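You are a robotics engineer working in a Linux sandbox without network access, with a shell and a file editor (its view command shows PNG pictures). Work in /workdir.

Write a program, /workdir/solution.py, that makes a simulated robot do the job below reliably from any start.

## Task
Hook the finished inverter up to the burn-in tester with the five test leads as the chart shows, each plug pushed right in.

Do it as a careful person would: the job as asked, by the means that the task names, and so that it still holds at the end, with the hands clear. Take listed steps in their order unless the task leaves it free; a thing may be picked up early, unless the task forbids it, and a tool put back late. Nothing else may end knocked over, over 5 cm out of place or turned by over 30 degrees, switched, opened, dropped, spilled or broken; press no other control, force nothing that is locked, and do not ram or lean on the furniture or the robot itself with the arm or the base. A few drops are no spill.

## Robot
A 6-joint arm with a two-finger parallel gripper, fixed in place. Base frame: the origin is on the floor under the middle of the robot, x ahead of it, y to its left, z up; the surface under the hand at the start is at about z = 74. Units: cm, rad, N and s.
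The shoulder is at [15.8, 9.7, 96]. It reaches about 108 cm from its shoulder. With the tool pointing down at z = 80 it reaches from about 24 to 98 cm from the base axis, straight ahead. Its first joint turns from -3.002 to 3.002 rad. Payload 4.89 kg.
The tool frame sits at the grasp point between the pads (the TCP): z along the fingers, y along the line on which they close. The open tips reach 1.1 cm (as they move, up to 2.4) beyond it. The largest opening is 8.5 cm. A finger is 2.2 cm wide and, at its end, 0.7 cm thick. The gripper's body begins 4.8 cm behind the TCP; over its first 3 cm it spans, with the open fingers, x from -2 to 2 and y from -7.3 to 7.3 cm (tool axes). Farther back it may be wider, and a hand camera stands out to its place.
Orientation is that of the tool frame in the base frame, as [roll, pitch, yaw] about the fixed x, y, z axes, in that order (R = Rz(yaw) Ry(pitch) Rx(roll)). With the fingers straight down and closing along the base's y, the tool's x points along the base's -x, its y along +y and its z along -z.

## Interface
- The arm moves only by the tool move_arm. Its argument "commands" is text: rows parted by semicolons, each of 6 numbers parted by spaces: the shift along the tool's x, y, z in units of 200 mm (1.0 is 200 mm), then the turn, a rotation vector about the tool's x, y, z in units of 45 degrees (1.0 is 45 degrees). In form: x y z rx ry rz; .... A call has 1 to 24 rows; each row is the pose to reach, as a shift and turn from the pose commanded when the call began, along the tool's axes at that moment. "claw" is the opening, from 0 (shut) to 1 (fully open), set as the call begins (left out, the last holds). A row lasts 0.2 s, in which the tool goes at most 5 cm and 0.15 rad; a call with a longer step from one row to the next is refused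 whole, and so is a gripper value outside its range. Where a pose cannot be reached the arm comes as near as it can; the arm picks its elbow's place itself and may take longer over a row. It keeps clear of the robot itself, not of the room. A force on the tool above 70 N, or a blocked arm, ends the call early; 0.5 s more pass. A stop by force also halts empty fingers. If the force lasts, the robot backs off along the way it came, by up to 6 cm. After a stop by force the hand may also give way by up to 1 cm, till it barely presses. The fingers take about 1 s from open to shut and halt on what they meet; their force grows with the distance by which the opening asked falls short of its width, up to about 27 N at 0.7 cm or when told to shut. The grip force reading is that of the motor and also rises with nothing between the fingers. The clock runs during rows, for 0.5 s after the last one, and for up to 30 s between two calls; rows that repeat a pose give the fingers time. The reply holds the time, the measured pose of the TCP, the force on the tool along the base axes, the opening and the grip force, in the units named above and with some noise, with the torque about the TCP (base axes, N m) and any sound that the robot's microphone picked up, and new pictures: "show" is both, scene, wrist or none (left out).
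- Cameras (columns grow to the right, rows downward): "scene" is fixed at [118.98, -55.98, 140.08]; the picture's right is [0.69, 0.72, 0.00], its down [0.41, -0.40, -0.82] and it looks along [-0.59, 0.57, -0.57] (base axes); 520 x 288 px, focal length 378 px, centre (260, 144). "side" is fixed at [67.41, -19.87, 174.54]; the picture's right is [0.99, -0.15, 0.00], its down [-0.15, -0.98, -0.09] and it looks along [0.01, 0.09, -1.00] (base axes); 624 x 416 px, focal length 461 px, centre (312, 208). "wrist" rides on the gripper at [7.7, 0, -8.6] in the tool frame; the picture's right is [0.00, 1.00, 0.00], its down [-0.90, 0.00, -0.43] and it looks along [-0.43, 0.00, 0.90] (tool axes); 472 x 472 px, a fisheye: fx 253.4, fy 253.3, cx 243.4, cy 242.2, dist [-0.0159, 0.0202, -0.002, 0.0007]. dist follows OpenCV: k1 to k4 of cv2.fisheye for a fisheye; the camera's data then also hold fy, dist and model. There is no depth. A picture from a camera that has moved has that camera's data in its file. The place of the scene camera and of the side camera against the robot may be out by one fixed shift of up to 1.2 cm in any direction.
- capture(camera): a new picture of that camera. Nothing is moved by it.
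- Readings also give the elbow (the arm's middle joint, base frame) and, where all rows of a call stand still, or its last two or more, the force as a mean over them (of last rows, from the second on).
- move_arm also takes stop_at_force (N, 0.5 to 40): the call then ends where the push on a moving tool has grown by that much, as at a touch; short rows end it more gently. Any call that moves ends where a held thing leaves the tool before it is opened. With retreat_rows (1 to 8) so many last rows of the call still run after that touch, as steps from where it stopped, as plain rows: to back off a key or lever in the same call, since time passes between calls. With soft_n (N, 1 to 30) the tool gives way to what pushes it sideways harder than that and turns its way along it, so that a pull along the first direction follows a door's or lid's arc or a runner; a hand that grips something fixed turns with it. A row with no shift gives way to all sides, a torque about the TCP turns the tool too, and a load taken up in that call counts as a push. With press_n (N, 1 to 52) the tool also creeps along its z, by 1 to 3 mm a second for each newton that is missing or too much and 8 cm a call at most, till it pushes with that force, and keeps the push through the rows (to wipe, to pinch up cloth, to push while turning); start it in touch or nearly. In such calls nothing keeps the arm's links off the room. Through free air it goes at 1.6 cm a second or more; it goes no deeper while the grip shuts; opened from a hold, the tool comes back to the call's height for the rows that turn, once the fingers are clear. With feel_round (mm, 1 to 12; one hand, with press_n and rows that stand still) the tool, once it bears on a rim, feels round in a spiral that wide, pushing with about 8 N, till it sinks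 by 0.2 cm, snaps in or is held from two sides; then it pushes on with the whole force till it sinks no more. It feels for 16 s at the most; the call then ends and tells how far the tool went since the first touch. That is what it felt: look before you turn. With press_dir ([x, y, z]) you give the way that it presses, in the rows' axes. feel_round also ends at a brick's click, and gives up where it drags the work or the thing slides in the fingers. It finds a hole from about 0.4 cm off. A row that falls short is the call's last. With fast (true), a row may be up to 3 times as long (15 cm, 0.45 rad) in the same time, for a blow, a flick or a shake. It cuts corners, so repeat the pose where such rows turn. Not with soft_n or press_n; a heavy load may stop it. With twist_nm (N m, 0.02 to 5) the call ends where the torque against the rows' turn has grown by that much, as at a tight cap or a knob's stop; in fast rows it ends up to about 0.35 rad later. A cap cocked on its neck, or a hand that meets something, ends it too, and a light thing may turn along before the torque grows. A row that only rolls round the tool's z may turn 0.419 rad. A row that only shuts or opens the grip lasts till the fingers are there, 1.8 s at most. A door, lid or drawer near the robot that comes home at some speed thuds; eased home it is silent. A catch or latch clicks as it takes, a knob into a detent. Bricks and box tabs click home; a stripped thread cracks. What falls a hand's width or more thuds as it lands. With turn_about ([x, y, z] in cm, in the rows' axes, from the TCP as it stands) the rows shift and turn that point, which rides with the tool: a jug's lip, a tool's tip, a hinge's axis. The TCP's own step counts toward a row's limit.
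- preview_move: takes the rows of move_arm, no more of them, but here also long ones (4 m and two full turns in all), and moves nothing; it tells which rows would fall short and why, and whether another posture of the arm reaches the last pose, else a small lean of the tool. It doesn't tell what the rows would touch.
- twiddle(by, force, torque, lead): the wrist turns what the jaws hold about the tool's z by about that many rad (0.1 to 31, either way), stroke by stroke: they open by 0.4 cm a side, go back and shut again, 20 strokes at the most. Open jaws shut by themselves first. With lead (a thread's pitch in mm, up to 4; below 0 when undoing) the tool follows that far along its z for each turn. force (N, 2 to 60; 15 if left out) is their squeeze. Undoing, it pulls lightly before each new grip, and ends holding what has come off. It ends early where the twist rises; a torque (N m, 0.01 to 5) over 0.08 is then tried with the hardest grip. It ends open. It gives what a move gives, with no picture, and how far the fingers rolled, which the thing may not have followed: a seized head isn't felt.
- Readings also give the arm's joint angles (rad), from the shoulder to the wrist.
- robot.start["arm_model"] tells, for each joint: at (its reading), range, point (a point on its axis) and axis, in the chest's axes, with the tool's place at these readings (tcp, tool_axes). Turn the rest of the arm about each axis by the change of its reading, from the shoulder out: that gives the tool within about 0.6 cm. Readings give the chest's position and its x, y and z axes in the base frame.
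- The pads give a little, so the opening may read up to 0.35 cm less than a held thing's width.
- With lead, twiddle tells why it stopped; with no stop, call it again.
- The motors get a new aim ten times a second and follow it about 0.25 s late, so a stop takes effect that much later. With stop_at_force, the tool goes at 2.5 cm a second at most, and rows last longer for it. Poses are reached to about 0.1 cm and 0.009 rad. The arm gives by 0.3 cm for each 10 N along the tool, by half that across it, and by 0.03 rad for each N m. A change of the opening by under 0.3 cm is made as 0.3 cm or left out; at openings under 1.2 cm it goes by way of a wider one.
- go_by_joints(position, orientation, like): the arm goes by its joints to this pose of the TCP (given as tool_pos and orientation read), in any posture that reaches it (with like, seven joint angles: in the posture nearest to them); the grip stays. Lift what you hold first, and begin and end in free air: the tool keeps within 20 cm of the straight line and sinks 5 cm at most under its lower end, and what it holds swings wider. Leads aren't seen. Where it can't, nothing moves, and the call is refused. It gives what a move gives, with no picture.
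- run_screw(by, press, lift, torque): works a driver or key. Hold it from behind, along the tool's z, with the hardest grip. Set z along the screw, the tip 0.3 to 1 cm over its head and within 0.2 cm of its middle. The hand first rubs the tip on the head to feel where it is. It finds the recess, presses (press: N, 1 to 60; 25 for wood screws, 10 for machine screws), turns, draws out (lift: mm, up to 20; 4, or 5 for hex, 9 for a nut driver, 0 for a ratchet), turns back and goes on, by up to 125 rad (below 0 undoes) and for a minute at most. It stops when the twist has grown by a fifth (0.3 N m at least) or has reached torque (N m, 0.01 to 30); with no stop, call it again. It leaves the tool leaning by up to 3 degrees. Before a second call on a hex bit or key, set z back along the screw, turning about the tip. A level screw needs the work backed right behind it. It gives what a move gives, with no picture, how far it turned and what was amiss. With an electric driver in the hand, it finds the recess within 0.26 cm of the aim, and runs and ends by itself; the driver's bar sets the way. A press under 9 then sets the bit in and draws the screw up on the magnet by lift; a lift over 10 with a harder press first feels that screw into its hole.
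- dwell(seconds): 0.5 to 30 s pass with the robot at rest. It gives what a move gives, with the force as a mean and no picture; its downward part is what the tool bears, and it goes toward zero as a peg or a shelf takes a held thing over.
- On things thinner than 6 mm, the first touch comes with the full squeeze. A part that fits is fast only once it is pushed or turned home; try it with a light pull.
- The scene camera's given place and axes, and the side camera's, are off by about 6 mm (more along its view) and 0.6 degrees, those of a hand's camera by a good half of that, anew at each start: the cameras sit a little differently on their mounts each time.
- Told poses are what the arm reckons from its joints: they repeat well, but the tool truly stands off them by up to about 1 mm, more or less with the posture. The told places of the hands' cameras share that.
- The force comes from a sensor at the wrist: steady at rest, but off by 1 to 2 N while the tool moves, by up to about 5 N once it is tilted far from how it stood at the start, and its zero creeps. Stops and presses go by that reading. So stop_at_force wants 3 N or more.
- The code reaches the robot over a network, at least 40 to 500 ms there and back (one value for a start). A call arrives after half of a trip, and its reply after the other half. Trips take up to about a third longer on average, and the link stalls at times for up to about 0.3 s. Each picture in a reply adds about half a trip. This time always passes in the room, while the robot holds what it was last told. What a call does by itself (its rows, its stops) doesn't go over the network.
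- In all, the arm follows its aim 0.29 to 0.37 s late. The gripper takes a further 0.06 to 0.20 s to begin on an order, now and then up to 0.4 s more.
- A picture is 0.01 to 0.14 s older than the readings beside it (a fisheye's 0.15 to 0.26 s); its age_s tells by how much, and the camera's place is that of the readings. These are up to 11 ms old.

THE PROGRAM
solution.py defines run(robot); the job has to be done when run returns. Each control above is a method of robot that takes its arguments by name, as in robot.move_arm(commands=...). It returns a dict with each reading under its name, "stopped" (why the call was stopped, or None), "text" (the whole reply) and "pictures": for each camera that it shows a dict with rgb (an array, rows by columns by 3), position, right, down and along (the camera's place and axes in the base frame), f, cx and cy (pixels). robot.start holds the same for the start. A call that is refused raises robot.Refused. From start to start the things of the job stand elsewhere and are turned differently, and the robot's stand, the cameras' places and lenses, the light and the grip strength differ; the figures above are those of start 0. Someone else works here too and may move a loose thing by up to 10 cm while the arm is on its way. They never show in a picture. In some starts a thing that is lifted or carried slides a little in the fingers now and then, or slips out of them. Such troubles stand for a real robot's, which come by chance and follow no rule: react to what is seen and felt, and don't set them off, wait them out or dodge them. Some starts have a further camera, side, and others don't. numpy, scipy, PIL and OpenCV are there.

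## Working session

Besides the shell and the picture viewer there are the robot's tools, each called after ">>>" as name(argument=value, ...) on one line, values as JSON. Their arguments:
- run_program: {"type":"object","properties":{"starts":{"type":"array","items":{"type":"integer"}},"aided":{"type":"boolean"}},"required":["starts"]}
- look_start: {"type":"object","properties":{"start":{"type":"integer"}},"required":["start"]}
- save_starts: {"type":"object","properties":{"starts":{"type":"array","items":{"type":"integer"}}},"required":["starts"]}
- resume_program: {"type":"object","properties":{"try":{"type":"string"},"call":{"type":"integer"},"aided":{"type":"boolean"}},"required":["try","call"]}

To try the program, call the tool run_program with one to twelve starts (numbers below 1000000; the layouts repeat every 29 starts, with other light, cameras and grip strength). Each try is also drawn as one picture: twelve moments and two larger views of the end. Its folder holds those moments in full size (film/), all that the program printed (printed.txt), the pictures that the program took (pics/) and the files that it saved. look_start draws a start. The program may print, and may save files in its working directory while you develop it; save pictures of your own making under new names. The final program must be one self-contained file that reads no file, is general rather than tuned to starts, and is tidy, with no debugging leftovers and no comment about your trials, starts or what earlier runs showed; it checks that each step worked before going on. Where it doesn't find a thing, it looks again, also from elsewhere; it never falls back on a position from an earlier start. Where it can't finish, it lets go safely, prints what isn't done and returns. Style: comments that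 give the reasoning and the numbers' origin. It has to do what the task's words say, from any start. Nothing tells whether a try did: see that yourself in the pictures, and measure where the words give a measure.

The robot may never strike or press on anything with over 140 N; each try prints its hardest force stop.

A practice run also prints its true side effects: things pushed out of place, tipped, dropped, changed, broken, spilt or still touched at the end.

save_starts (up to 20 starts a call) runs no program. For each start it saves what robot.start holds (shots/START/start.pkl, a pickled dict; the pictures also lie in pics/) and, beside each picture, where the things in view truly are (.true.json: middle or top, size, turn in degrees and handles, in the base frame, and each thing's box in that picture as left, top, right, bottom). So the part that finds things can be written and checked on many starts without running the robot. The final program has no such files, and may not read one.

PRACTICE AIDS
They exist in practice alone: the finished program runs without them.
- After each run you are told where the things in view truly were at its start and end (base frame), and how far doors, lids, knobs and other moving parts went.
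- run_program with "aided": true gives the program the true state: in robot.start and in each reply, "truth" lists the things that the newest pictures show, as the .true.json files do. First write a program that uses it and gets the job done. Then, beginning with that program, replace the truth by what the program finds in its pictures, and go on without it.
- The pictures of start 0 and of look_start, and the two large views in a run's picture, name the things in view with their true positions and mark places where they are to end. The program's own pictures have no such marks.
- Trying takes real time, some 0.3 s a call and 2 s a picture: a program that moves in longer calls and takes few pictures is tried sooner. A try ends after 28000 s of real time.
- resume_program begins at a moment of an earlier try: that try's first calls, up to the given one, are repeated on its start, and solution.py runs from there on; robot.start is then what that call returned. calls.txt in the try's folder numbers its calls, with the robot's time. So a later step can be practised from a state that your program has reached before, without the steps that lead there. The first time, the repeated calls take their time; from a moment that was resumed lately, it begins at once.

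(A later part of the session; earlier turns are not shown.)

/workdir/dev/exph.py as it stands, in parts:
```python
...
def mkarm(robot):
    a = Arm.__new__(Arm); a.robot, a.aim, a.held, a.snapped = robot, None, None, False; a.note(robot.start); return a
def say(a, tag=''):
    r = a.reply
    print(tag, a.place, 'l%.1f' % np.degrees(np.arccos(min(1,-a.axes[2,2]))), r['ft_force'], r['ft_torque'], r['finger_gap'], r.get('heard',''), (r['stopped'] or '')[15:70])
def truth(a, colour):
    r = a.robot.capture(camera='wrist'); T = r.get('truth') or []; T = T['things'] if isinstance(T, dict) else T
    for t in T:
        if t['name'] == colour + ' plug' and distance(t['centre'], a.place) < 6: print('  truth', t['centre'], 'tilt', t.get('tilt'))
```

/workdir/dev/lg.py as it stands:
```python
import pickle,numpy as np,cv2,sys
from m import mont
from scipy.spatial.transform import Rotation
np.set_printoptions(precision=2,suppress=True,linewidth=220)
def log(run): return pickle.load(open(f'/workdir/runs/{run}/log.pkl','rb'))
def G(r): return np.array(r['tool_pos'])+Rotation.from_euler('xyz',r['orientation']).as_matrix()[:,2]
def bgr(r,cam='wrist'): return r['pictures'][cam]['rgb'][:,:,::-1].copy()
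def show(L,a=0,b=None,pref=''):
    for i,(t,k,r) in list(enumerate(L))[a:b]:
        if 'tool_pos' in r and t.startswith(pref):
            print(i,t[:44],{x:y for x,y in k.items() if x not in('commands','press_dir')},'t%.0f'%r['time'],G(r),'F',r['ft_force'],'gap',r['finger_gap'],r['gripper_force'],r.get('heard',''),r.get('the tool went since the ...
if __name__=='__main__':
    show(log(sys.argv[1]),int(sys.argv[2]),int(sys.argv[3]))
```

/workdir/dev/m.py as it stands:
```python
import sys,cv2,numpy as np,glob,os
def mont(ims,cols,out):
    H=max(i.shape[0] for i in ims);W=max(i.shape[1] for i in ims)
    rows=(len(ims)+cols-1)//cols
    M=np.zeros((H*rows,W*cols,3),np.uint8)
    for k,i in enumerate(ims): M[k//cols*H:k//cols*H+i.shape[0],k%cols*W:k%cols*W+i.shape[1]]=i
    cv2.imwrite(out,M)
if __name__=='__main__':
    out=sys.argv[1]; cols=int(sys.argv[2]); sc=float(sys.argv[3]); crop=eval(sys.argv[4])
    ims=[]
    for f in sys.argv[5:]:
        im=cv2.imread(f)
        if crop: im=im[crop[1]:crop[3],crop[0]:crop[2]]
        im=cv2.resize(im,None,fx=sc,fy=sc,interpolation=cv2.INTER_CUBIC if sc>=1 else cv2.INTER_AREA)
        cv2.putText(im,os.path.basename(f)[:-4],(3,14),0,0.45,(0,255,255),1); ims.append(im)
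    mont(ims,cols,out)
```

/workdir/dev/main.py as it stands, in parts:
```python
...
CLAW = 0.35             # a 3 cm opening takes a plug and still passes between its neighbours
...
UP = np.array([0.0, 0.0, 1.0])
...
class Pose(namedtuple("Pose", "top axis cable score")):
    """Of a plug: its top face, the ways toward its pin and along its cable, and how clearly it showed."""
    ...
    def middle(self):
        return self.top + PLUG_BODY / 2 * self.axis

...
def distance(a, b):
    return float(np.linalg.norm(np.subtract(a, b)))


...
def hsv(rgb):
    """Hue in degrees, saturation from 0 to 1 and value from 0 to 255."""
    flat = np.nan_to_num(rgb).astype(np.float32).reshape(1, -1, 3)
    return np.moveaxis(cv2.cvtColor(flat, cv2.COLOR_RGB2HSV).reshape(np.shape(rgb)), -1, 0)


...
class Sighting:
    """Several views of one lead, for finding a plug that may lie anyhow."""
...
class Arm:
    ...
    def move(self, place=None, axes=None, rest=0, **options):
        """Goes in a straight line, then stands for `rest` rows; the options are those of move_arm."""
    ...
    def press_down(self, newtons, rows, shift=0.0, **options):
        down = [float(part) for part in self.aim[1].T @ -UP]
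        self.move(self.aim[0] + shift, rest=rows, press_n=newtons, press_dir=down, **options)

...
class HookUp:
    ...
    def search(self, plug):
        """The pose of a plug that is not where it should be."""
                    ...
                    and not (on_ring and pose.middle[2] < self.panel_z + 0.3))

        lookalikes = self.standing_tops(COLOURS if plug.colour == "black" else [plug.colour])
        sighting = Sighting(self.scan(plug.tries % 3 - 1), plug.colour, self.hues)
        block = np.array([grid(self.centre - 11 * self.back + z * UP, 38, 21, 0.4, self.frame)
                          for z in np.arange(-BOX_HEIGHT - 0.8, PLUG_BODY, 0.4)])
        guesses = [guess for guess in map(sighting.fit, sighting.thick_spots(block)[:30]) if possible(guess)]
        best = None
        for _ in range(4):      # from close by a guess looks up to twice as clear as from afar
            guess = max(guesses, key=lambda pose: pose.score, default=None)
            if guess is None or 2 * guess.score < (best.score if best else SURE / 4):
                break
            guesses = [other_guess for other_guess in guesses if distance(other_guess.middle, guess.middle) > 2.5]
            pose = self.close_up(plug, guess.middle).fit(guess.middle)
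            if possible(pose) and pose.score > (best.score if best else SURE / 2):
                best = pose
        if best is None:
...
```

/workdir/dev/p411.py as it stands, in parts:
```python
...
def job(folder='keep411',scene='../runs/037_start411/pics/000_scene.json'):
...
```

```bash
cd /workdir/dev; ls ../runs/043_start407/pics/*wrist.json | sed 's#.*/##;s#_wrist.json##' | tr '\n' ' '; python - <<'EOF'
from lg import *
L=log('043_start407')
print([i for i,(t,k,r) in enumerate(L) if t.split(' ')[-1].startswith('rise_to<views_round<scan')])
for i,(t,k,r) in enumerate(L):
    if i in (232,269,305,306,307,308): print(i,[ (x['centre'],x.get('tilt')) for x in (r.get('truth') or []) if x['name']=='black plug'])
EOF
cat > p407.py <<'EOF'
from p411 import *
import sys
K=float(sys.argv[1]); old=main.likeness
def lk(rgb,colour,hues):
    if colour!='black': return old(rgb,colour,hues)
    h,s,v=hsv(rgb); like=-2*np.log(v*(1+K*np.maximum(s-0.2,0))+8)
    return np.where(np.isfinite(rgb[...,0]),like,np.nan).astype(np.float32)
def go(j,ats,trs):
  for c in('green','blue','brown'):
    for p in j.leads[c]: p.home=True;p.tries=1
  b=j.leads['black'][1]; b.tries=2
  for a,tr in zip(ats,trs):
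    j.at=a; got=[]
    class S:
        def fit(s,p): got.append(p); return Pose(p,UP,UP,0)
    j.close_up=lambda plug,place:S()
    sc={}
    f=Sighting.fit
    def fit(self,near):
        p=f(self,near); sc[tuple(p.middle.round(3))]=p.score; return p
    Sighting.fit=fit
    try: j.search(b)
    except Setback: pass
    Sighting.fit=f
    print(a,' '.join('%s%.2f(%d,%d)'%('*' if tr is not None and distance(p,tr)<1.8 else '',sc[tuple(p.round(3))],p[0],p[1]) for p in got))
j=job('../runs/043_start407/pics','../runs/043_start407/pics/001_scene.json'); j2=job()
main.likeness=lk
go(j,[226,264],[(86.3,-7,76.8)]*2)
go(j2,(151,289,333,369,389,415),[None]*6)
EOF
sed -i 's/for _ in range(4):      # from close by a guess/for _ in range(10):     # from close by a guess/' main.py
for k in 0 3; do python p407.py $k > /tmp/o$k & done; wait; cat /tmp/o0; echo; cat /tmp/o3
```

```text
000 003 005 006 007 009 010 012 013 016 019 028 043 054 097 105 114 123 165 173 182 191 215 227 228 230 231 232 233 235 236 238 239 241 242 243 244 246 247 248 249 252 253 254 255 265 266 267 268 269 270 273 274 275 276 278 279 280 281 283 284 285 287 289 290 291 292 311 319 320 327 329 330 331 332 333 335 336 337 338 340 341 343 344 346 347 348 349 351 352 353 354 363 385 386 387 388 389 390 393 394 395 396 398 399 400 401 407 418 425 432 440 []
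232 [([46.0, -17.0, 76.9], 5), ([89.1, -7.6, 76.8], 89)]
269 [([45.8, -17.1, 76.9], 3), ([57.0, -10.2, 74.8], 74)]
305 [([46.5, 0.5, 79.9], 1), ([57.4, -10.2, 74.7], 81)]
306 [([46.5, 0.5, 79.9], 1), ([57.4, -10.2, 74.7], 81)]
307 [([46.5, 0.5, 79.9], 1), ([57.4, -10.2, 74.7], 81)]
308 [([46.5, 0.5, 79.9], 1), ([57.4, -10.2, 74.7], 81)]
226 0.25(47,-6) 0.20(85,7) 0.20(87,-18) 0.18(87,8) 0.16(90,-6) 0.15(79,4) 0.14(73,-16) 0.13(87,-14) 0.12(71,9) *0.12(86,-6)
264 0.20(74,-16) 0.18(46,-6) *0.14(86,-6) 0.13(86,-17) 0.12(90,-6) 0.10(51,-18) 0.10(70,8) 0.10(87,-20) 0.10(87,-10) 0.09(72,8)
151 0.18(53,3) 0.18(94,3) 0.14(84,14) 0.13(67,0) 0.12(76,19) 0.12(79,19) 0.11(93,19) 0.10(92,-8) 0.10(92,-1) 0.09(85,19)
289 0.35(92,14) 0.20(92,-8) 0.18(94,3) 0.17(54,3) 0.15(56,8) 0.14(84,14) 0.14(79,19) 0.12(93,19) 0.11(76,19) 0.10(65,16)
333 0.45(92,13) 0.20(56,8) 0.18(92,-8) 0.18(53,3) 0.16(65,16) 0.15(94,3) 0.13(90,-8) 0.13(76,19) 0.11(92,0) 0.10(78,18)
369 0.39(92,13) 0.24(52,3) 0.19(94,3) 0.17(95,8) 0.16(65,17) 0.15(56,8) 0.14(92,-8) 0.12(90,18) 0.10(78,18) 0.09(54,4)
389 0.41(91,17) 0.27(53,3) 0.18(94,3) 0.18(92,-8) 0.15(76,19) 0.14(56,8) 0.14(84,14) 0.13(78,19) 0.11(65,17) 0.10(93,18)
415 0.48(93,14) 0.24(52,3) 0.21(56,8) 0.17(94,3) 0.15(92,-8) 0.11(90,18) 0.10(65,16) 0.10(93,19) 0.10(92,0) 0.09(92,-3)

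226 0.32(88,-7) 0.26(47,-6) 0.20(85,7) 0.18(87,8) 0.15(79,4) 0.13(65,-18) 0.12(73,9) 0.12(71,9) 0.11(73,8) 0.10(82,9)
264 0.22(73,-16) *0.17(87,-6) 0.16(47,-6) 0.15(86,-17) 0.15(89,9) 0.12(90,-6) 0.12(87,-9) 0.10(70,8) 0.06(60,-7) 0.05(63,-7)
151 0.28(53,3) 0.23(94,3) 0.16(69,-8) 0.16(78,-8) 0.12(84,15) 0.12(76,19) 0.12(79,19) 0.11(93,19) 0.11(83,8) 0.09(85,19)
289 0.34(92,14) 0.31(53,3) 0.23(94,3) 0.14(84,14) 0.14(79,19) 0.13(56,8) 0.13(73,-3) 0.12(93,19) 0.11(71,9) 0.09(69,3)
333 0.45(92,13) 0.21(52,3) 0.19(65,18) 0.17(56,8) 0.16(94,3) 0.14(76,19) 0.13(55,4) 0.10(78,18) 0.10(66,15) 0.09(93,19)
369 0.39(92,13) 0.24(52,3) 0.18(94,3) 0.14(56,8) 0.12(56,4) 0.12(90,18) 0.12(64,3) 0.10(78,18) 0.10(78,6) 0.09(86,19)
389 0.43(91,17) 0.30(54,3) 0.23(94,3) 0.15(76,19) 0.15(65,4) 0.14(72,8) 0.14(84,14) 0.14(56,8) 0.13(78,19) 0.12(92,-8)
415 0.46(93,14) 0.19(53,3) 0.18(94,3) 0.16(56,8) 0.12(55,4) 0.11(71,9) 0.11(90,18) 0.09(64,3) 0.08(67,15) 0.08(75,17)
```

```bash
cd /workdir/dev; awk 'length>120{print FILENAME": "FNR}' main.py; grep -n "range(10)" main.py; python -c "import main"; cp main.py main_v8.py; cp main.py ../solution.py; md5sum ../solution.py
```

```text
1077:        for _ in range(10):     # from close by a guess looks up to twice as clear as from afar
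d5cadbd7251361b65945f771c158019b  ../solution.py
```

>>> run_program(starts=[420,421,422,423,424,425,426,427,428,429,430,431])

```text
start 420: the program ran to its end; ended at 324 s after 156 calls; force stops 0; side effects: none; picture: runs/044_start420/film.png
truly, at the start (base frame, cm): red test lead middle [69.0, -9.7, 75.1]; red plug middle [48.5, -9.8, 76.9], turned 0.0 degrees; red plug middle [89.5, -9.8, 76.9], turned 180.0 degrees; black test lead middle [69.0, -6.9, 75.0]; black plug middle [45.9, -7.1, 76.9], turned 0.0 degrees; black plug middle [92.1, -7.1, 76.9], turned 180.0 degrees; brown test lead middle [69.0, -4.3, 75.1]; brown plug middle [48.5, -4.4, 76.9], turned 0.0 degrees; brown plug middle [89.5, -4.4, 76.9], turned 180.0 degrees; blue test lead middle [69.0, -1.5, 75.0]; blue plug middle [45.9, -1.7, 76.9], turned 0.0 degrees; blue plug middle [92.1, -1.7, 76.9], turned -180.0 degrees; green test lead middle [69.0, 1.1, 75.1]; green plug middle [48.5, 1.0, 76.9], turned 0.0 degrees; green plug middle [89.5, 1.0, 76.9], turned 180.0 degrees
truly, at the end (base frame, cm): red test lead middle [60.8, 3.9, 77.5]; red plug middle [47.9, 8.6, 80.1], turned -71.0 degrees; red plug middle [74.5, 14.8, 80.0], turned -145.0 degrees; black test lead middle [67.6, 2.5, 77.6]; black plug middle [52.1, 8.6, 79.9], turned -56.0 degrees; black plug middle [79.8, 14.8, 79.9], turned -144.0 degrees; brown test lead middle [70.6, 0.9, 76.9]; brown plug middle [56.3, 8.6, 79.9], turned -69.0 degrees; brown plug middle [85.2, 8.6, 79.9], turned -114.0 degrees; blue test lead middle [66.4, -1.0, 76.7]; blue plug middle [60.5, 8.6, 79.9], turned -73.0 degrees; blue plug middle [79.8, 8.6, 79.9], turned -108.0 degrees; green test lead middle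 [69.3, -0.1, 76.4]; green plug middle [64.7, 8.6, 79.9], turned -74.0 degrees; green plug middle [74.5, 8.6, 80.0], turned -108.0 degrees; burn-in tester middle [82.5, 11.6, 76.6], turned 0.0 degrees
All five leads are plugged in.

start 421: the program ran to its end; ended at 301 s after 155 calls; force stops 0; side effects: none; picture: runs/044_start421/film.png
truly, at the start (base frame, cm): red test lead middle [79.0, -9.7, 75.1]; red plug middle [58.5, -9.8, 76.9], turned 0.0 degrees; red plug middle [99.5, -9.8, 76.9], turned 180.0 degrees; black test lead middle [79.0, -7.0, 75.0]; black plug middle [55.9, -7.1, 76.9], turned 0.0 degrees; black plug middle [102.1, -7.1, 76.9], turned 180.0 degrees; brown test lead middle [79.0, -4.3, 75.1]; brown plug middle [58.5, -4.4, 76.9], turned 0.0 degrees; brown plug middle [99.5, -4.4, 76.9], turned 180.0 degrees; blue test lead middle [79.0, -1.6, 75.0]; blue plug middle [55.9, -1.7, 76.9], turned 0.0 degrees; blue plug middle [102.1, -1.7, 76.9], turned 180.0 degrees; green test lead middle [79.0, 1.1, 75.1]; green plug middle [58.5, 1.0, 76.9], turned 0.0 degrees; green plug middle [99.5, 1.0, 76.9], turned 180.0 degrees; finished inverter middle [65.5, 11.6, 76.6], turned 0.0 degrees
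truly, at the end (base frame, cm): red test lead middle [70.9, 3.8, 77.5]; red plug middle [57.9, 8.6, 79.9], turned -70.0 degrees; red plug middle [84.5, 14.8, 79.9], turned -144.0 degrees; black test lead middle [77.8, 2.7, 77.5]; black plug middle [62.1, 8.6, 79.9], turned -57.0 degrees; black plug middle [89.8, 14.8, 79.9], turned -144.0 degrees; brown test lead middle [80.9, 0.9, 76.9]; brown plug middle [66.3, 8.6, 79.9], turned -69.0 degrees; brown plug middle [95.2, 8.6, 79.9], turned -106.0 degrees; blue test lead middle [77.6, -1.8, 76.8]; blue plug middle [70.5, 8.6, 79.9], turned -74.0 degrees; blue plug middle [89.8, 8.6, 79.9], turned -106.0 degrees; green test lead middle [79.3, -0.1, 76.4]; green plug middle [74.7, 8.6, 79.9], turned -74.0 degrees; green plug middle [84.5, 8.6, 79.9], turned -108.0 degrees; burn-in tester middle [92.5, 11.6, 76.6], turned 0.0 degrees
All five leads are plugged in.

start 422: the program ran to its end; ended at 306 s after 157 calls; force stops 0; side effects: none; picture: runs/044_start422/film.png
truly, at the start (base frame, cm): red test lead middle [74.0, 0.3, 75.1]; red plug middle [53.5, 0.2, 76.9], turned 0.0 degrees; red plug middle [94.5, 0.2, 76.9], turned 180.0 degrees; black test lead middle [74.0, 3.0, 75.0]; black plug middle [50.9, 2.9, 76.9], turned 0.0 degrees; black plug middle [97.1, 2.9, 76.9], turned 180.0 degrees; brown test lead middle [74.0, 5.7, 75.1]; brown plug middle [53.5, 5.6, 76.9], turned 0.0 degrees; brown plug middle [94.5, 5.6, 76.9], turned 180.0 degrees; blue test lead middle [74.0, 8.4, 75.0]; blue plug middle [50.9, 8.3, 76.9], turned 0.0 degrees; blue plug middle [97.1, 8.3, 76.9], turned 180.0 degrees; green test lead middle [74.0, 11.1, 75.1]; green plug middle [53.5, 11.0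, 76.9], turned 0.0 degrees; green plug middle [94.5, 11.0, 76.9], turned 180.0 degrees; light switch rocker middle [50.0, 48.3, 119.3], turned to 7.0 degrees (shut -7.0, open 7.0)
truly, at the end (base frame, cm): red test lead middle [65.9, 13.9, 77.4]; red plug middle [52.9, 18.6, 79.9], turned -70.0 degrees; red plug middle [79.5, 24.8, 79.9], turned -145.0 degrees; black test lead middle [72.6, 12.5, 77.6]; black plug middle [57.1, 18.6, 79.9], turned -56.0 degrees; black plug middle [84.8, 24.8, 79.9], turned -143.0 degrees; brown test lead middle [75.8, 11.0, 76.9]; brown plug middle [61.3, 18.6, 79.9], turned -69.0 degrees; brown plug middle [90.2, 18.6, 79.9], turned -108.0 degrees; blue test lead middle [71.4, 9.0, 76.7]; blue plug middle [65.5, 18.6, 79.9], turned -73.0 degrees; blue plug middle [84.8, 18.6, 79.9], turned -108.0 degrees; green test lead middle [74.3, 10.0, 76.4]; green plug middle [69.7, 18.6, 80.0], turned -73.0 degrees; green plug middle [79.5, 18.6, 79.9], turned -108.0 degrees; burn-in tester middle [87.5, 21.6, 76.6], turned 0.0 degrees
truly, parts that move: light switch rocker turns from -7 (shut) to 7 (open) degrees: 7 at the start, 7 to 7 on the way, 7 at the end
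All five leads are plugged in.

start 423: the program ran to its end; ended at 366 s after 159 calls; force stops 0; side effects: none; picture: runs/044_start423/film.png
truly, at the start (base frame, cm): red test lead middle [79.0, -14.7, 75.1]; red plug middle [58.5, -14.8, 76.9], turned 0.0 degrees; red plug middle [99.5, -14.8, 76.9], turned 180.0 degrees; black test lead middle [79.0, -11.9, 75.0]; black plug middle [55.9, -12.1, 76.9], turned 0.0 degrees; black plug middle [102.1, -12.1, 76.9], turned 180.0 degrees; brown test lead middle [79.0, -9.3, 75.1]; brown plug middle [58.5, -9.4, 76.9], turned 0.0 degrees; brown plug middle [99.5, -9.4, 76.9], turned 180.0 degrees; blue test lead middle [79.0, -6.5, 75.0]; blue plug middle [55.9, -6.7, 76.9], turned 0.0 degrees; blue plug middle [102.1, -6.7, 76.9], turned -180.0 degrees; green test lead middle [79.0, -3.9, 75.1]; green plug middle [58.5, -4.0, 76.9], turned 0.0 degrees; green plug middle [99.5, -4.0, 76.9], turned 180.0 degrees; finished inverter middle [65.5, 6.6, 76.6], turned 0.0 degrees
truly, at the end (base frame, cm): red test lead middle [70.8, -1.1, 77.5]; red plug middle [57.9, 3.6, 79.9], turned -72.0 degrees; red plug middle [84.5, 9.8, 80.0], turned -145.0 degrees; black test lead middle [77.6, -2.5, 77.6]; black plug middle [62.1, 3.6, 79.9], turned -56.0 degrees; black plug middle [89.8, 9.8, 79.9], turned -143.0 degrees; brown test lead middle [80.7, -4.1, 76.9]; brown plug middle [66.3, 3.6, 79.9], turned -69.0 degrees; brown plug middle [95.2, 3.6, 79.9], turned -112.0 degrees; blue test lead middle [76.4, -6.0, 76.7]; blue plug middle [70.5, 3.6, 79.9], turned -73.0 degrees; blue plug middle [89.8, 3.6, 79.9], turned -106.0 degrees; green test lead middle [79.3, -5.1, 76.4]; green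 plug middle [74.7, 3.6, 79.9], turned -74.0 degrees; green plug middle [84.5, 3.6, 79.9], turned -108.0 degrees; burn-in tester middle [92.5, 6.6, 76.6], turned 0.0 degrees
All five leads are plugged in.

start 424: the program ran to its end; ended at 350 s after 159 calls; force stops 0; side effects: none; picture: runs/044_start424/film.png
truly, at the start (base frame, cm): red test lead middle [74.0, -4.7, 75.1]; red plug middle [53.5, -4.8, 76.9], turned 0.0 degrees; red plug middle [94.5, -4.8, 76.9], turned 180.0 degrees; black test lead middle [74.0, -2.0, 75.0]; black plug middle [50.9, -2.1, 76.9], turned 0.0 degrees; black plug middle [97.1, -2.1, 76.9], turned 180.0 degrees; brown test lead middle [74.0, 0.7, 75.1]; brown plug middle [53.5, 0.6, 76.9], turned 0.0 degrees; brown plug middle [94.5, 0.6, 76.9], turned 180.0 degrees; blue test lead middle [74.0, 3.4, 75.0]; blue plug middle [50.9, 3.3, 76.9], turned 0.0 degrees; blue plug middle [97.1, 3.3, 76.9], turned 180.0 degrees; green test lead middle [74.0, 6.1, 75.1]; green plug middle [53.5, 6.0, 76.9], turned 0.0 degrees; green plug middle [94.5, 6.0, 76.9], turned 180.0 degrees
truly, at the end (base frame, cm): red test lead middle [65.9, 8.9, 77.4]; red plug middle [52.9, 13.6, 79.9], turned -70.0 degrees; red plug middle [79.5, 19.8, 79.9], turned -146.0 degrees; black test lead middle [72.5, 7.6, 77.6]; black plug middle [57.1, 13.6, 79.9], turned -56.0 degrees; black plug middle [84.8, 19.8, 79.9], turned -147.0 degrees; brown test lead middle [75.7, 5.9, 76.9]; brown plug middle [61.3, 13.6, 79.9], turned -69.0 degrees; brown plug middle [90.2, 13.6, 79.9], turned -112.0 degrees; blue test lead middle [71.3, 4.0, 76.7]; blue plug middle [65.5, 13.6, 79.9], turned -73.0 degrees; blue plug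 middle [84.8, 13.6, 79.9], turned -110.0 degrees; green test lead middle [74.3, 5.0, 76.4]; green plug middle [69.7, 13.6, 79.9], turned -74.0 degrees; green plug middle [79.5, 13.6, 80.1], turned -107.0 degrees; burn-in tester middle [87.5, 16.6, 76.6], turned 0.0 degrees
All five leads are plugged in.

start 425: the program ran to its end; ended at 464 s after 208 calls; force stops 0; side effects: none; picture: runs/044_start425/film.png
truly, at the start (base frame, cm): red test lead middle [74.0, -9.7, 75.1]; red plug middle [53.5, -9.8, 76.9], turned 0.0 degrees; red plug middle [94.5, -9.8, 76.9], turned 180.0 degrees; black test lead middle [74.0, -6.9, 75.0]; black plug middle [50.9, -7.1, 76.9], turned 0.0 degrees; black plug middle [97.1, -7.1, 76.9], turned 180.0 degrees; brown test lead middle [74.0, -4.3, 75.1]; brown plug middle [53.5, -4.4, 76.9], turned 0.0 degrees; brown plug middle [94.5, -4.4, 76.9], turned 180.0 degrees; blue test lead middle [74.0, -1.5, 75.0]; blue plug middle [50.9, -1.7, 76.9], turned 0.0 degrees; blue plug middle [97.1, -1.7, 76.9], turned -180.0 degrees; green test lead middle [74.0, 1.1, 75.1]; green plug middle [53.5, 1.0, 76.9], turned 0.0 degrees; green plug middle [94.5, 1.0, 76.9], turned 180.0 degrees
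truly, at the end (base frame, cm): red test lead middle [65.8, 3.9, 77.5]; red plug middle [52.9, 8.6, 79.9], turned -70.0 degrees; red plug middle [79.5, 14.8, 79.9], turned -145.0 degrees; black test lead middle [71.6, 2.6, 77.6]; black plug middle [57.1, 8.6, 79.9], turned -88.0 degrees; black plug middle [84.8, 14.8, 79.9], turned -143.0 degrees; brown test lead middle [75.8, 1.0, 76.9]; brown plug middle [61.3, 8.6, 79.9], turned -68.0 degrees; brown plug middle [90.2, 8.6, 79.9], turned -108.0 degrees; blue test lead middle [71.1, -1.0, 76.8]; blue plug middle [65.5, 8.6, 79.9], turned -76.0 degrees; blue plug middle [84.8, 8.6, 79.9], turned -111.0 degrees; green test lead middle [74.3, -0.1, 76.4]; green plug middle [69.7, 8.6, 79.9], turned -75.0 degrees; green plug middle [79.5, 8.6, 79.9], turned -107.0 degrees; burn-in tester middle [87.5, 11.6, 76.6], turned 0.0 degrees
The black lead's plug for the inverter: the pin jams in the hole.
All five leads are plugged in.

start 426: the program ran to its end; ended at 370 s after 173 calls; force stops 0; side effects: none; picture: runs/044_start426/film.png
truly, at the start (base frame, cm): red test lead middle [69.0, -9.7, 75.1]; red plug middle [48.5, -9.8, 76.9], turned 0.0 degrees; red plug middle [89.5, -9.8, 76.9], turned 180.0 degrees; black test lead middle [69.0, -6.9, 75.0]; black plug middle [45.9, -7.1, 76.9], turned 0.0 degrees; black plug middle [92.1, -7.1, 76.9], turned 180.0 degrees; brown test lead middle [69.0, -4.3, 75.1]; brown plug middle [48.5, -4.4, 76.9], turned 0.0 degrees; brown plug middle [89.5, -4.4, 76.9], turned 180.0 degrees; blue test lead middle [69.0, -1.5, 75.0]; blue plug middle [45.9, -1.7, 76.9], turned 0.0 degrees; blue plug middle [92.1, -1.7, 76.9], turned -180.0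 degrees; green test lead middle [69.0, 1.1, 75.1]; green plug middle [48.5, 1.0, 76.9], turned 0.0 degrees; green plug middle [89.5, 1.0, 76.9], turned 180.0 degrees
truly, at the end (base frame, cm): red test lead middle [60.8, 3.8, 77.7]; red plug middle [47.9, 8.6, 79.9], turned -71.0 degrees; red plug middle [74.5, 14.8, 79.9], turned -145.0 degrees; black test lead middle [68.8, 3.2, 77.8]; black plug middle [52.1, 8.6, 79.9], turned -47.0 degrees; black plug middle [79.8, 14.8, 79.9], turned -143.0 degrees; brown test lead middle [70.9, 1.1, 76.8]; brown plug middle [56.3, 8.6, 79.9], turned -68.0 degrees; brown plug middle [85.2, 8.6, 79.9], turned -108.0 degrees; blue test lead middle [69.6, -2.2, 76.7]; blue plug middle [60.5, 8.6, 79.9], turned -72.0 degrees; blue plug middle [79.8, 8.6, 79.9], turned -110.0 degrees; green test lead middle [69.2, 0.1, 76.3]; green plug middle [64.7, 8.6, 79.9], turned -74.0 degrees; green plug middle [74.5, 8.6, 79.9], turned -106.0 degrees; burn-in tester middle [82.5, 11.6, 76.6], turned 0.0 degrees
All five leads are plugged in.

start 427: the program ran to its end; ended at 356 s after 162 calls; force stops 0; side effects: none; picture: runs/044_start427/film.png
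truly, at the start (base frame, cm): red test lead middle [79.0, -9.7, 75.1]; red plug middle [58.5, -9.8, 76.9], turned 0.0 degrees; red plug middle [99.5, -9.8, 76.9], turned 180.0 degrees; black test lead middle [79.0, -7.0, 75.0]; black plug middle [55.9, -7.1, 76.9], turned 0.0 degrees; black plug middle [102.1, -7.1, 76.9], turned 180.0 degrees; brown test lead middle [79.0, -4.3, 75.1]; brown plug middle [58.5, -4.4, 76.9], turned 0.0 degrees; brown plug middle [99.5, -4.4, 76.9], turned 180.0 degrees; blue test lead middle [79.0, -1.6, 75.0]; blue plug middle [55.9, -1.7, 76.9], turned 0.0 degrees; blue plug middle [102.1, -1.7, 76.9], turned 180.0 degrees; green test lead middle [79.0, 1.1, 75.1]; green plug middle [58.5, 1.0, 76.9], turned 0.0 degrees; green plug middle [99.5, 1.0, 76.9], turned 180.0 degrees; finished inverter middle [65.5, 11.6, 76.6], turned 0.0 degrees
truly, at the end (base frame, cm): red test lead middle [70.8, 3.9, 77.5]; red plug middle [57.9, 8.6, 79.9], turned -74.0 degrees; red plug middle [84.5, 14.8, 79.9], turned -145.0 degrees; black test lead middle [77.6, 2.4, 77.6]; black plug middle [62.1, 8.6, 79.9], turned -56.0 degrees; black plug middle [89.8, 14.8, 79.9], turned -142.0 degrees; brown test lead middle [80.8, 0.9, 77.0]; brown plug middle [66.3, 8.6, 79.9], turned -69.0 degrees; brown plug middle [95.2, 8.6, 79.9], turned -108.0 degrees; blue test lead middle [76.5, -1.0, 76.7]; blue plug middle [70.5, 8.6, 79.9], turned -73.0 degrees; blue plug middle [89.8, 8.6, 79.9], turned -105.0 degrees; green test lead middle [79.3, -0.1, 76.4]; green plug middle [74.7, 8.6, 79.9], turned -73.0 degrees; green plug middle [84.5, 8.6, 79.9], turned -108.0 degrees; burn-in tester middle [92.5, 11.6, 76.6], turned 0.0 degrees
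All five leads are plugged in.

start 428: the program ran to its end; ended at 324 s after 154 calls; force stops 0; side effects: none; picture: runs/044_start428/film.png
truly, at the start (base frame, cm): red test lead middle [74.0, 0.3, 75.1]; red plug middle [53.5, 0.2, 76.9], turned 0.0 degrees; red plug middle [94.5, 0.2, 76.9], turned 180.0 degrees; black test lead middle [74.0, 3.1, 75.0]; black plug middle [50.9, 2.9, 76.9], turned 0.0 degrees; black plug middle [97.1, 2.9, 76.9], turned 180.0 degrees; brown test lead middle [74.0, 5.7, 75.1]; brown plug middle [53.5, 5.6, 76.9], turned 0.0 degrees; brown plug middle [94.5, 5.6, 76.9], turned 180.0 degrees; blue test lead middle [74.0, 8.5, 75.0]; blue plug middle [50.9, 8.3, 76.9], turned 0.0 degrees; blue plug middle [97.1, 8.3, 76.9], turned -180.0 degrees; green test lead middle [74.0, 11.1, 75.1]; green plug middle [53.5, 11.0, 76.9], turned 0.0 degrees; green plug middle [94.5, 11.0, 76.9], turned 180.0 degrees; finished inverter middle [60.5, 21.6, 76.6], turned 0.0 degrees
truly, at the end (base frame, cm): red test lead middle [65.8, 13.9, 77.5]; red plug middle [52.9, 18.6, 79.9], turned -72.0 degrees; red plug middle [79.5, 24.8, 79.9], turned -144.0 degrees; black test lead middle [72.7, 12.5, 77.6]; black plug middle [57.1, 18.6, 79.9], turned -55.0 degrees; black plug middle [84.8, 24.8, 79.9], turned -143.0 degrees; brown test lead middle [75.6, 11.0, 76.9]; brown plug middle [61.3, 18.6, 79.9], turned -68.0 degrees; brown plug middle [90.2, 18.6, 79.9], turned -114.0 degrees; blue test lead middle [71.4, 9.0, 76.7]; blue plug middle [65.5, 18.6, 79.9], turned -72.0 degrees; blue plug middle [84.8, 18.6, 79.9], turned -109.0 degrees; green test lead middle [74.3, 10.0, 76.4]; green plug middle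 [69.7, 18.6, 79.9], turned -73.0 degrees; green plug middle [79.5, 18.6, 79.9], turned -107.0 degrees; burn-in tester middle [87.5, 21.6, 76.6], turned 0.0 degrees
All five leads are plugged in.

start 429: the program ran to its end; ended at 354 s after 159 calls; force stops 0; side effects: none; picture: runs/044_start429/film.png
truly, at the start (base frame, cm): red test lead middle [79.0, -14.7, 75.1]; red plug middle [58.5, -14.8, 76.9], turned 0.0 degrees; red plug middle [99.5, -14.8, 76.9], turned 180.0 degrees; black test lead middle [79.0, -11.9, 75.0]; black plug middle [55.9, -12.1, 76.9], turned 0.0 degrees; black plug middle [102.1, -12.1, 76.9], turned 180.0 degrees; brown test lead middle [79.0, -9.3, 75.1]; brown plug middle [58.5, -9.4, 76.9], turned 0.0 degrees; brown plug middle [99.5, -9.4, 76.9], turned 180.0 degrees; blue test lead middle [79.0, -6.5, 75.0]; blue plug middle [55.9, -6.7, 76.9], turned 0.0 degrees; blue plug middle [102.1, -6.7, 76.9], turned -180.0 degrees; green test lead middle [79.0, -3.9, 75.1]; green plug middle [58.5, -4.0, 76.9], turned 0.0 degrees; green plug middle [99.5, -4.0, 76.9], turned 180.0 degrees
truly, at the end (base frame, cm): red test lead middle [70.8, -1.1, 77.5]; red plug middle [57.9, 3.6, 79.9], turned -72.0 degrees; red plug middle [84.5, 9.8, 79.9], turned -144.0 degrees; black test lead middle [77.5, -2.5, 77.6]; black plug middle [62.1, 3.6, 79.9], turned -58.0 degrees; black plug middle [89.8, 9.8, 79.9], turned -143.0 degrees; brown test lead middle [80.8, -4.0, 76.9]; brown plug middle [66.3, 3.6, 79.9], turned -69.0 degrees; brown plug middle [95.2, 3.6, 79.9], turned -107.0 degrees; blue test lead middle [76.4, -6.0, 76.7]; blue plug middle [70.5, 3.6, 79.9], turned -74.0 degrees; blue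 plug middle [89.8, 3.6, 79.9], turned -106.0 degrees; green test lead middle [79.3, -5.1, 76.4]; green plug middle [74.7, 3.6, 79.9], turned -74.0 degrees; green plug middle [84.5, 3.6, 79.9], turned -107.0 degrees; burn-in tester middle [92.5, 6.6, 76.6], turned 0.0 degrees
All five leads are plugged in.

start 430: the program ran to its end; ended at 316 s after 159 calls; force stops 0; side effects: none; picture: runs/044_start430/film.png
truly, at the start (base frame, cm): red test lead middle [74.0, -4.7, 75.1]; red plug middle [53.5, -4.8, 76.9], turned 0.0 degrees; red plug middle [94.5, -4.8, 76.9], turned 180.0 degrees; black test lead middle [74.0, -1.9, 75.0]; black plug middle [50.9, -2.1, 76.9], turned 0.0 degrees; black plug middle [97.1, -2.1, 76.9], turned 180.0 degrees; brown test lead middle [74.0, 0.7, 75.1]; brown plug middle [53.5, 0.6, 76.9], turned 0.0 degrees; brown plug middle [94.5, 0.6, 76.9], turned 180.0 degrees; blue test lead middle [74.0, 3.5, 75.0]; blue plug middle [50.9, 3.3, 76.9], turned 0.0 degrees; blue plug middle [97.1, 3.3, 76.9], turned -180.0 degrees; green test lead middle [74.0, 6.1, 75.1]; green plug middle [53.5, 6.0, 76.9], turned 0.0 degrees; green plug middle [94.5, 6.0, 76.9], turned 180.0 degrees
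truly, at the end (base frame, cm): red test lead middle [65.8, 8.9, 77.5]; red plug middle [52.9, 13.6, 79.9], turned -72.0 degrees; red plug middle [79.5, 19.8, 79.9], turned -145.0 degrees; black test lead middle [72.6, 7.5, 77.6]; black plug middle [57.1, 13.6, 79.9], turned -55.0 degrees; black plug middle [84.8, 19.8, 79.9], turned -143.0 degrees; brown test lead middle [75.9, 6.0, 76.9]; brown plug middle [61.3, 13.6, 79.9], turned -69.0 degrees; brown plug middle [90.2, 13.6, 79.9], turned -106.0 degrees; blue test lead middle [71.5, 4.0, 76.7]; blue plug middle [65.5, 13.6, 79.9], turned -73.0 degrees; blue plug middle [84.8, 13.6, 79.9], turned -106.0 degrees; green test lead middle [74.3, 4.9, 76.4]; green plug middle [69.7, 13.6, 79.9], turned -74.0 degrees; green plug middle [79.5, 13.6, 79.9], turned -107.0 degrees; burn-in tester middle [87.5, 16.6, 76.6], turned 0.0 degrees
All five leads are plugged in.

start 431: the program ran to its end; ended at 609 s after 284 calls; force stops 0; side effects: none; picture: runs/044_start431/film.png
truly, at the start (base frame, cm): red test lead middle [79.0, -9.7, 75.1]; red plug middle [58.5, -9.8, 76.9], turned 0.0 degrees; red plug middle [99.5, -9.8, 76.9], turned 180.0 degrees; black test lead middle [79.0, -6.9, 75.0]; black plug middle [55.9, -7.1, 76.9], turned 0.0 degrees; black plug middle [102.1, -7.1, 76.9], turned 180.0 degrees; brown test lead middle [79.0, -4.3, 75.1]; brown plug middle [58.5, -4.4, 76.9], turned 0.0 degrees; brown plug middle [99.5, -4.4, 76.9], turned 180.0 degrees; blue test lead middle [79.0, -1.5, 75.0]; blue plug middle [55.9, -1.7, 76.9], turned 0.0 degrees; blue plug middle [102.1, -1.7, 76.9], turned -180.0 degrees; green test lead middle [79.0, 1.1, 75.1]; green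 plug middle [58.5, 1.0, 76.9], turned 0.0 degrees; green plug middle [99.5, 1.0, 76.9], turned 180.0 degrees; finished inverter middle [65.5, 11.6, 76.6], turned 0.0 degrees
truly, at the end (base frame, cm): red test lead middle [70.7, 3.8, 77.7]; red plug middle [57.9, 8.6, 79.9], turned -75.0 degrees; red plug middle [84.5, 14.8, 79.9], turned -145.0 degrees; black test lead middle [78.6, 3.0, 77.7]; black plug middle [62.1, 8.6, 79.9], turned -38.0 degrees; black plug middle [89.8, 14.8, 79.9], turned -140.0 degrees; brown test lead middle [80.9, 0.9, 77.1]; brown plug middle [66.3, 8.6, 79.9], turned -67.0 degrees; brown plug middle [95.2, 8.6, 79.9], turned -108.0 degrees; blue test lead middle [77.7, -1.9, 76.7]; blue plug middle [70.5, 8.6, 79.9], turned -78.0 degrees; blue plug middle [89.8, 8.6, 79.9], turned -113.0 degrees; green test lead middle [79.2, -0.1, 76.4]; green plug middle [74.7, 8.6, 79.9], turned -77.0 degrees; green plug middle [84.5, 8.6, 79.9], turned -105.0 degrees; burn-in tester middle [92.5, 11.6, 76.6], turned 0.0 degrees
The black lead's plug for the inverter: the pin jams in the hole.
The black lead's plug for the inverter: it does not sit in its socket.
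The black lead's plug for the inverter: it is held awkwardly and is first laid on its box.
All five leads are plugged in.
```

```bash
cd /workdir/dev; tail -24 ../runs/044_start420/calls.txt | cut -c1-330; echo; sed -n 25,42p ../runs/044_start424/calls.txt | cut -c1-330; cat exph.py | head -40; cat exp.py | head -30
```

```text
133 279.4 s move_arm
134 282.2 s move_arm
135 284.0 s move_arm
136 285.1 s move_arm
137 286.1 s move_arm
138 288.6 s move_arm
139 289.9 s move_arm
140 292.3 s move_arm
141 293.3 s move_arm
142 294.9 s move_arm
143 295.8 s move_arm
144 297.4 s move_arm
145 300.1 s move_arm
146 303.5 s move_arm
147 310.0 s move_arm
148 311.4 s move_arm
149 312.5 s move_arm
150 313.5 s move_arm
151 315.6 s move_arm
152 317.4 s move_arm
153 319.1 s move_arm
154 320.7 s move_arm
155 322.4 s move_arm
156 324.0 s move_arm

25 58.9 s move_arm
26 60.2 s move_arm
27 61.3 s move_arm
28 64.4 s move_arm
29 65.8 s move_arm
30 68.5 s move_arm
31 69.6 s move_arm
32 71.2 s move_arm
33 72.3 s move_arm
34 73.6 s move_arm
35 76.5 s move_arm
36 79.8 s move_arm
37 83.6 s move_arm
38 85.1 s move_arm
39 86.4 s move_arm
40 87.4 s move_arm
41 90.5 s move_arm
42 91.9 s move_arm

np.set_printoptions(precision=2,suppress=True,linewidth=200)
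def mkarm(robot):
    a = Arm.__new__(Arm); a.robot, a.aim, a.held, a.snapped = robot, None, None, False; a.note(robot.start); return a
def say(a, tag=''):
    r = a.reply
    print(tag, a.place, 'l%.1f' % np.degrees(np.arccos(min(1,-a.axes[2,2]))), r['ft_force'], r['ft_torque'], r['finger_gap'], r.get('heard',''), (r['stopped'] or '')[15:70])
def truth(a, colour):
    r = a.robot.capture(camera='wrist'); T = r.get('truth') or []; T = T['things'] if isinstance(T, dict) else T
    for t in T:
        if t['name'] == colour + ' plug' and distance(t['centre'], a.place) < 6: print('  truth', t['centre'], 'tilt', t.get('tilt'))
def run(robot):
    a = mkarm(robot); say(a,'start'); truth(a,'black'); p0=a.place.copy()
    a.move(claw=0.21, rest=2); say(a,'narrow'); truth(a,'black')
    a.lower_to(p0-0.8*UP); say(a,'lower'); truth(a,'black')
    a.move(p0+3*UP); say(a,'up'); truth(a,'black')
    for c in (0.25, 0.29):
        a.move(claw=c, rest=2)
        a.lower_to(p0-0.8*UP); say(a,'lower %.2f'%c); truth(a,'black')
        a.move(p0+3*UP); say(a,'up'); truth(a,'black')
```

```bash
cd /workdir/dev; cat > exp.py <<'EOF'
def run(robot):
    a = mkarm(robot); say(a,'start'); print(robot.start['text'][-420:])
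    def tr():
        for c in ('red','green'): truth(a,c)
    tr()
    for n in (14,22,30):
        a.press_down(n, 9, soft_n=1); say(a,'press %d'%n); tr()
    a.move(claw=CLAW); a.move(a.place+4*UP); tr()
EOF
cat main.py exph.py exp.py > ../solution.py
```

```text
(no output)
```

>>> resume_program(try="044_start420", call=147, aided=true)

```text
start 420: the program ran to its end; ended at 324 s after 15 calls; force stops 0; side effects: none; picture: runs/045_start420/film.png
truly, at the start (base frame, cm): red test lead middle [69.0, -9.7, 75.1]; red plug middle [48.5, -9.8, 76.9], turned 0.0 degrees; red plug middle [89.5, -9.8, 76.9], turned 180.0 degrees; black test lead middle [69.0, -6.9, 75.0]; black plug middle [45.9, -7.1, 76.9], turned 0.0 degrees; black plug middle [92.1, -7.1, 76.9], turned 180.0 degrees; brown test lead middle [69.0, -4.3, 75.1]; brown plug middle [48.5, -4.4, 76.9], turned 0.0 degrees; brown plug middle [89.5, -4.4, 76.9], turned 180.0 degrees; blue test lead middle [69.0, -1.5, 75.0]; blue plug middle [45.9, -1.7, 76.9], turned 0.0 degrees; blue plug middle [92.1, -1.7, 76.9], turned -180.0 degrees; green test lead middle [69.0, 1.1, 75.1]; green plug middle [48.5, 1.0, 76.9], turned 0.0 degrees; green plug middle [89.5, 1.0, 76.9], turned 180.0 degrees
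truly, at the end (base frame, cm): red test lead middle [60.8, 3.9, 77.5]; red plug middle [47.9, 8.6, 79.9], turned -71.0 degrees; red plug middle [74.5, 14.8, 80.0], turned -145.0 degrees; black test lead middle [67.6, 2.5, 77.6]; black plug middle [52.1, 8.6, 79.9], turned -56.0 degrees; black plug middle [79.8, 14.8, 79.9], turned -144.0 degrees; brown test lead middle [70.6, 0.9, 76.9]; brown plug middle [56.3, 8.6, 79.9], turned -69.0 degrees; brown plug middle [85.2, 8.6, 79.9], turned -114.0 degrees; blue test lead middle [66.4, -1.0, 76.7]; blue plug middle [60.5, 8.6, 79.9], turned -73.0 degrees; blue plug middle [79.8, 8.6, 79.9], turned -108.0 degrees; green test lead middle [69.3, -0.1, 76.4]; green plug middle [64.7, 8.6, 79.9], turned -74.0 degrees; green plug middle [74.5, 8.6, 80.0], turned -108.0 degrees; finished inverter middle [55.5, 11.6, 76.6], turned 0.0 degrees
start [47.9   8.37 81.33] l0.8 [0.3, 0.8, 0.6] [-0.09, -0.04, 0.0] 1.22 snap 10: it sank and bears again, or is held from two sides;
s: [-0.129, 0.168, 0.0, 2.327, 2.484, 1.56, 1.096]
elbow: [13.09, -0.22, 137.89]
joints allow a turn about the tool's z of: [1.92, -4.014]
the tool went since the first touch: [0.04, -0.06, -0.47]
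chest position: [0.0, -0.0, 96.0]
chest axes: [[1.0, 0.0, 0.0], [0.0, 1.0, 0.0], [0.0, 0.0, 1.0]]
heard: snap
stopped in row 10: it sank and bears again, or is held from two sides; the commanded pose is now the measured one
  truth [47.9, 8.6, 80.1] tilt 1
press 14 [47.91  8.37 81.22] l0.8 [-1.4, -0.2, 13.6] [-0.14, -0.05, 0.0] 1.22  
  truth [47.9, 8.6, 79.9] tilt 1
press 22 [47.91  8.37 81.22] l0.7 [0.1, 1.2, 20.9] [-0.11, -0.04, 0.01] 1.22  
  truth [47.9, 8.6, 79.9] tilt 1
press 30 [47.9   8.38 81.21] l0.6 [0.4, 0.1, 28.3] [-0.16, -0.02, 0.0] 1.22  
  truth [47.9, 8.6, 79.9] tilt 0
  truth [47.9, 8.6, 79.9] tilt 0
```

>>> resume_program(try="044_start424", call=37, aided=true)

```text
start 424: the program ran to its end; ended at 99 s after 15 calls; force stops 0; side effects: none; picture: runs/046_start424/film.png
truly, at the start (base frame, cm): red test lead middle [74.0, -4.7, 75.1]; red plug middle [53.5, -4.8, 76.9], turned 0.0 degrees; red plug middle [94.5, -4.8, 76.9], turned 180.0 degrees; black test lead middle [74.0, -2.0, 75.0]; black plug middle [50.9, -2.1, 76.9], turned 0.0 degrees; black plug middle [97.1, -2.1, 76.9], turned 180.0 degrees; brown test lead middle [74.0, 0.7, 75.1]; brown plug middle [53.5, 0.6, 76.9], turned 0.0 degrees; brown plug middle [94.5, 0.6, 76.9], turned 180.0 degrees; blue test lead middle [74.0, 3.4, 75.0]; blue plug middle [50.9, 3.3, 76.9], turned 0.0 degrees; blue plug middle [97.1, 3.3, 76.9], turned 180.0 degrees; green test lead middle [74.0, 6.1, 75.1]; green plug middle [53.5, 6.0, 76.9], turned 0.0 degrees; green plug middle [94.5, 6.0, 76.9], turned 180.0 degrees
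truly, at the end (base frame, cm): red test lead middle [74.0, -4.7, 75.1]; red plug middle [53.5, -4.8, 76.9], turned 0.0 degrees; red plug middle [94.5, -4.8, 76.9], turned 180.0 degrees; black test lead middle [74.0, -2.0, 75.0]; black plug middle [50.9, -2.1, 76.9], turned 0.0 degrees; black plug middle [97.1, -2.1, 76.9], turned 180.0 degrees; brown test lead middle [74.0, 0.7, 75.1]; brown plug middle [53.5, 0.6, 76.9], turned 0.0 degrees; brown plug middle [94.5, 0.6, 76.9], turned 180.0 degrees; blue test lead middle [74.0, 3.3, 75.0]; blue plug middle [50.9, 3.3, 76.9], turned 0.0 degrees; blue plug middle [97.1, 3.3, 76.9], turned -180.0 degrees; green test lead middle [74.5, 6.5, 76.4]; green plug middle [69.7, 13.6, 79.9], turned -70.0 degrees; green plug middle [79.5, 13.5, 79.9], turned -111.0 degrees; burn-in tester middle [87.5, 16.6, 76.6], turned 0.0 degrees
start [79.46 13.41 81.35] l21.6 [1.6, -0.6, 0.7] [-0.06, 0.13, -0.02] 1.25 snap 10: it sank and bears again, or is held from two sides;
-0.124, 0.723, 0.0, 1.506, 2.32, 1.204, -1.321]
elbow: [33.99, -2.8, 127.88]
joints allow a turn about the tool's z of: [4.363, -1.745]
the tool went since the first touch: [-0.08, -0.11, -1.28]
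chest position: [-0.0, 0.01, 96.01]
chest axes: [[1.0, 0.0, 0.0], [0.0, 1.0, 0.0], [0.0, 0.0, 1.0]]
heard: snap
stopped in row 10: it sank and bears again, or is held from two sides; the commanded pose is now the measured one
  truth [79.5, 13.5, 80.1] tilt 1
press 14 [79.47 13.42 81.23] l21.5 [2.0, 1.5, 13.1] [-0.04, 0.14, -0.02] 1.25  
  truth [79.5, 13.5, 79.9] tilt 1
press 22 [79.46 13.42 81.23] l21.5 [1.7, 0.7, 20.5] [-0.05, 0.15, -0.03] 1.25  
  truth [79.5, 13.5, 79.9] tilt 1
press 30 [79.46 13.43 81.22] l21.7 [2.2, 0.4, 30.3] [-0.13, 0.22, 0.0] 1.25  
  truth [79.5, 13.5, 79.9] tilt 1
  truth [79.5, 13.5, 79.9] tilt 1
```

```bash
cd /workdir/dev; cp main_v8.py ../solution.py
```

```text
(no output)
```

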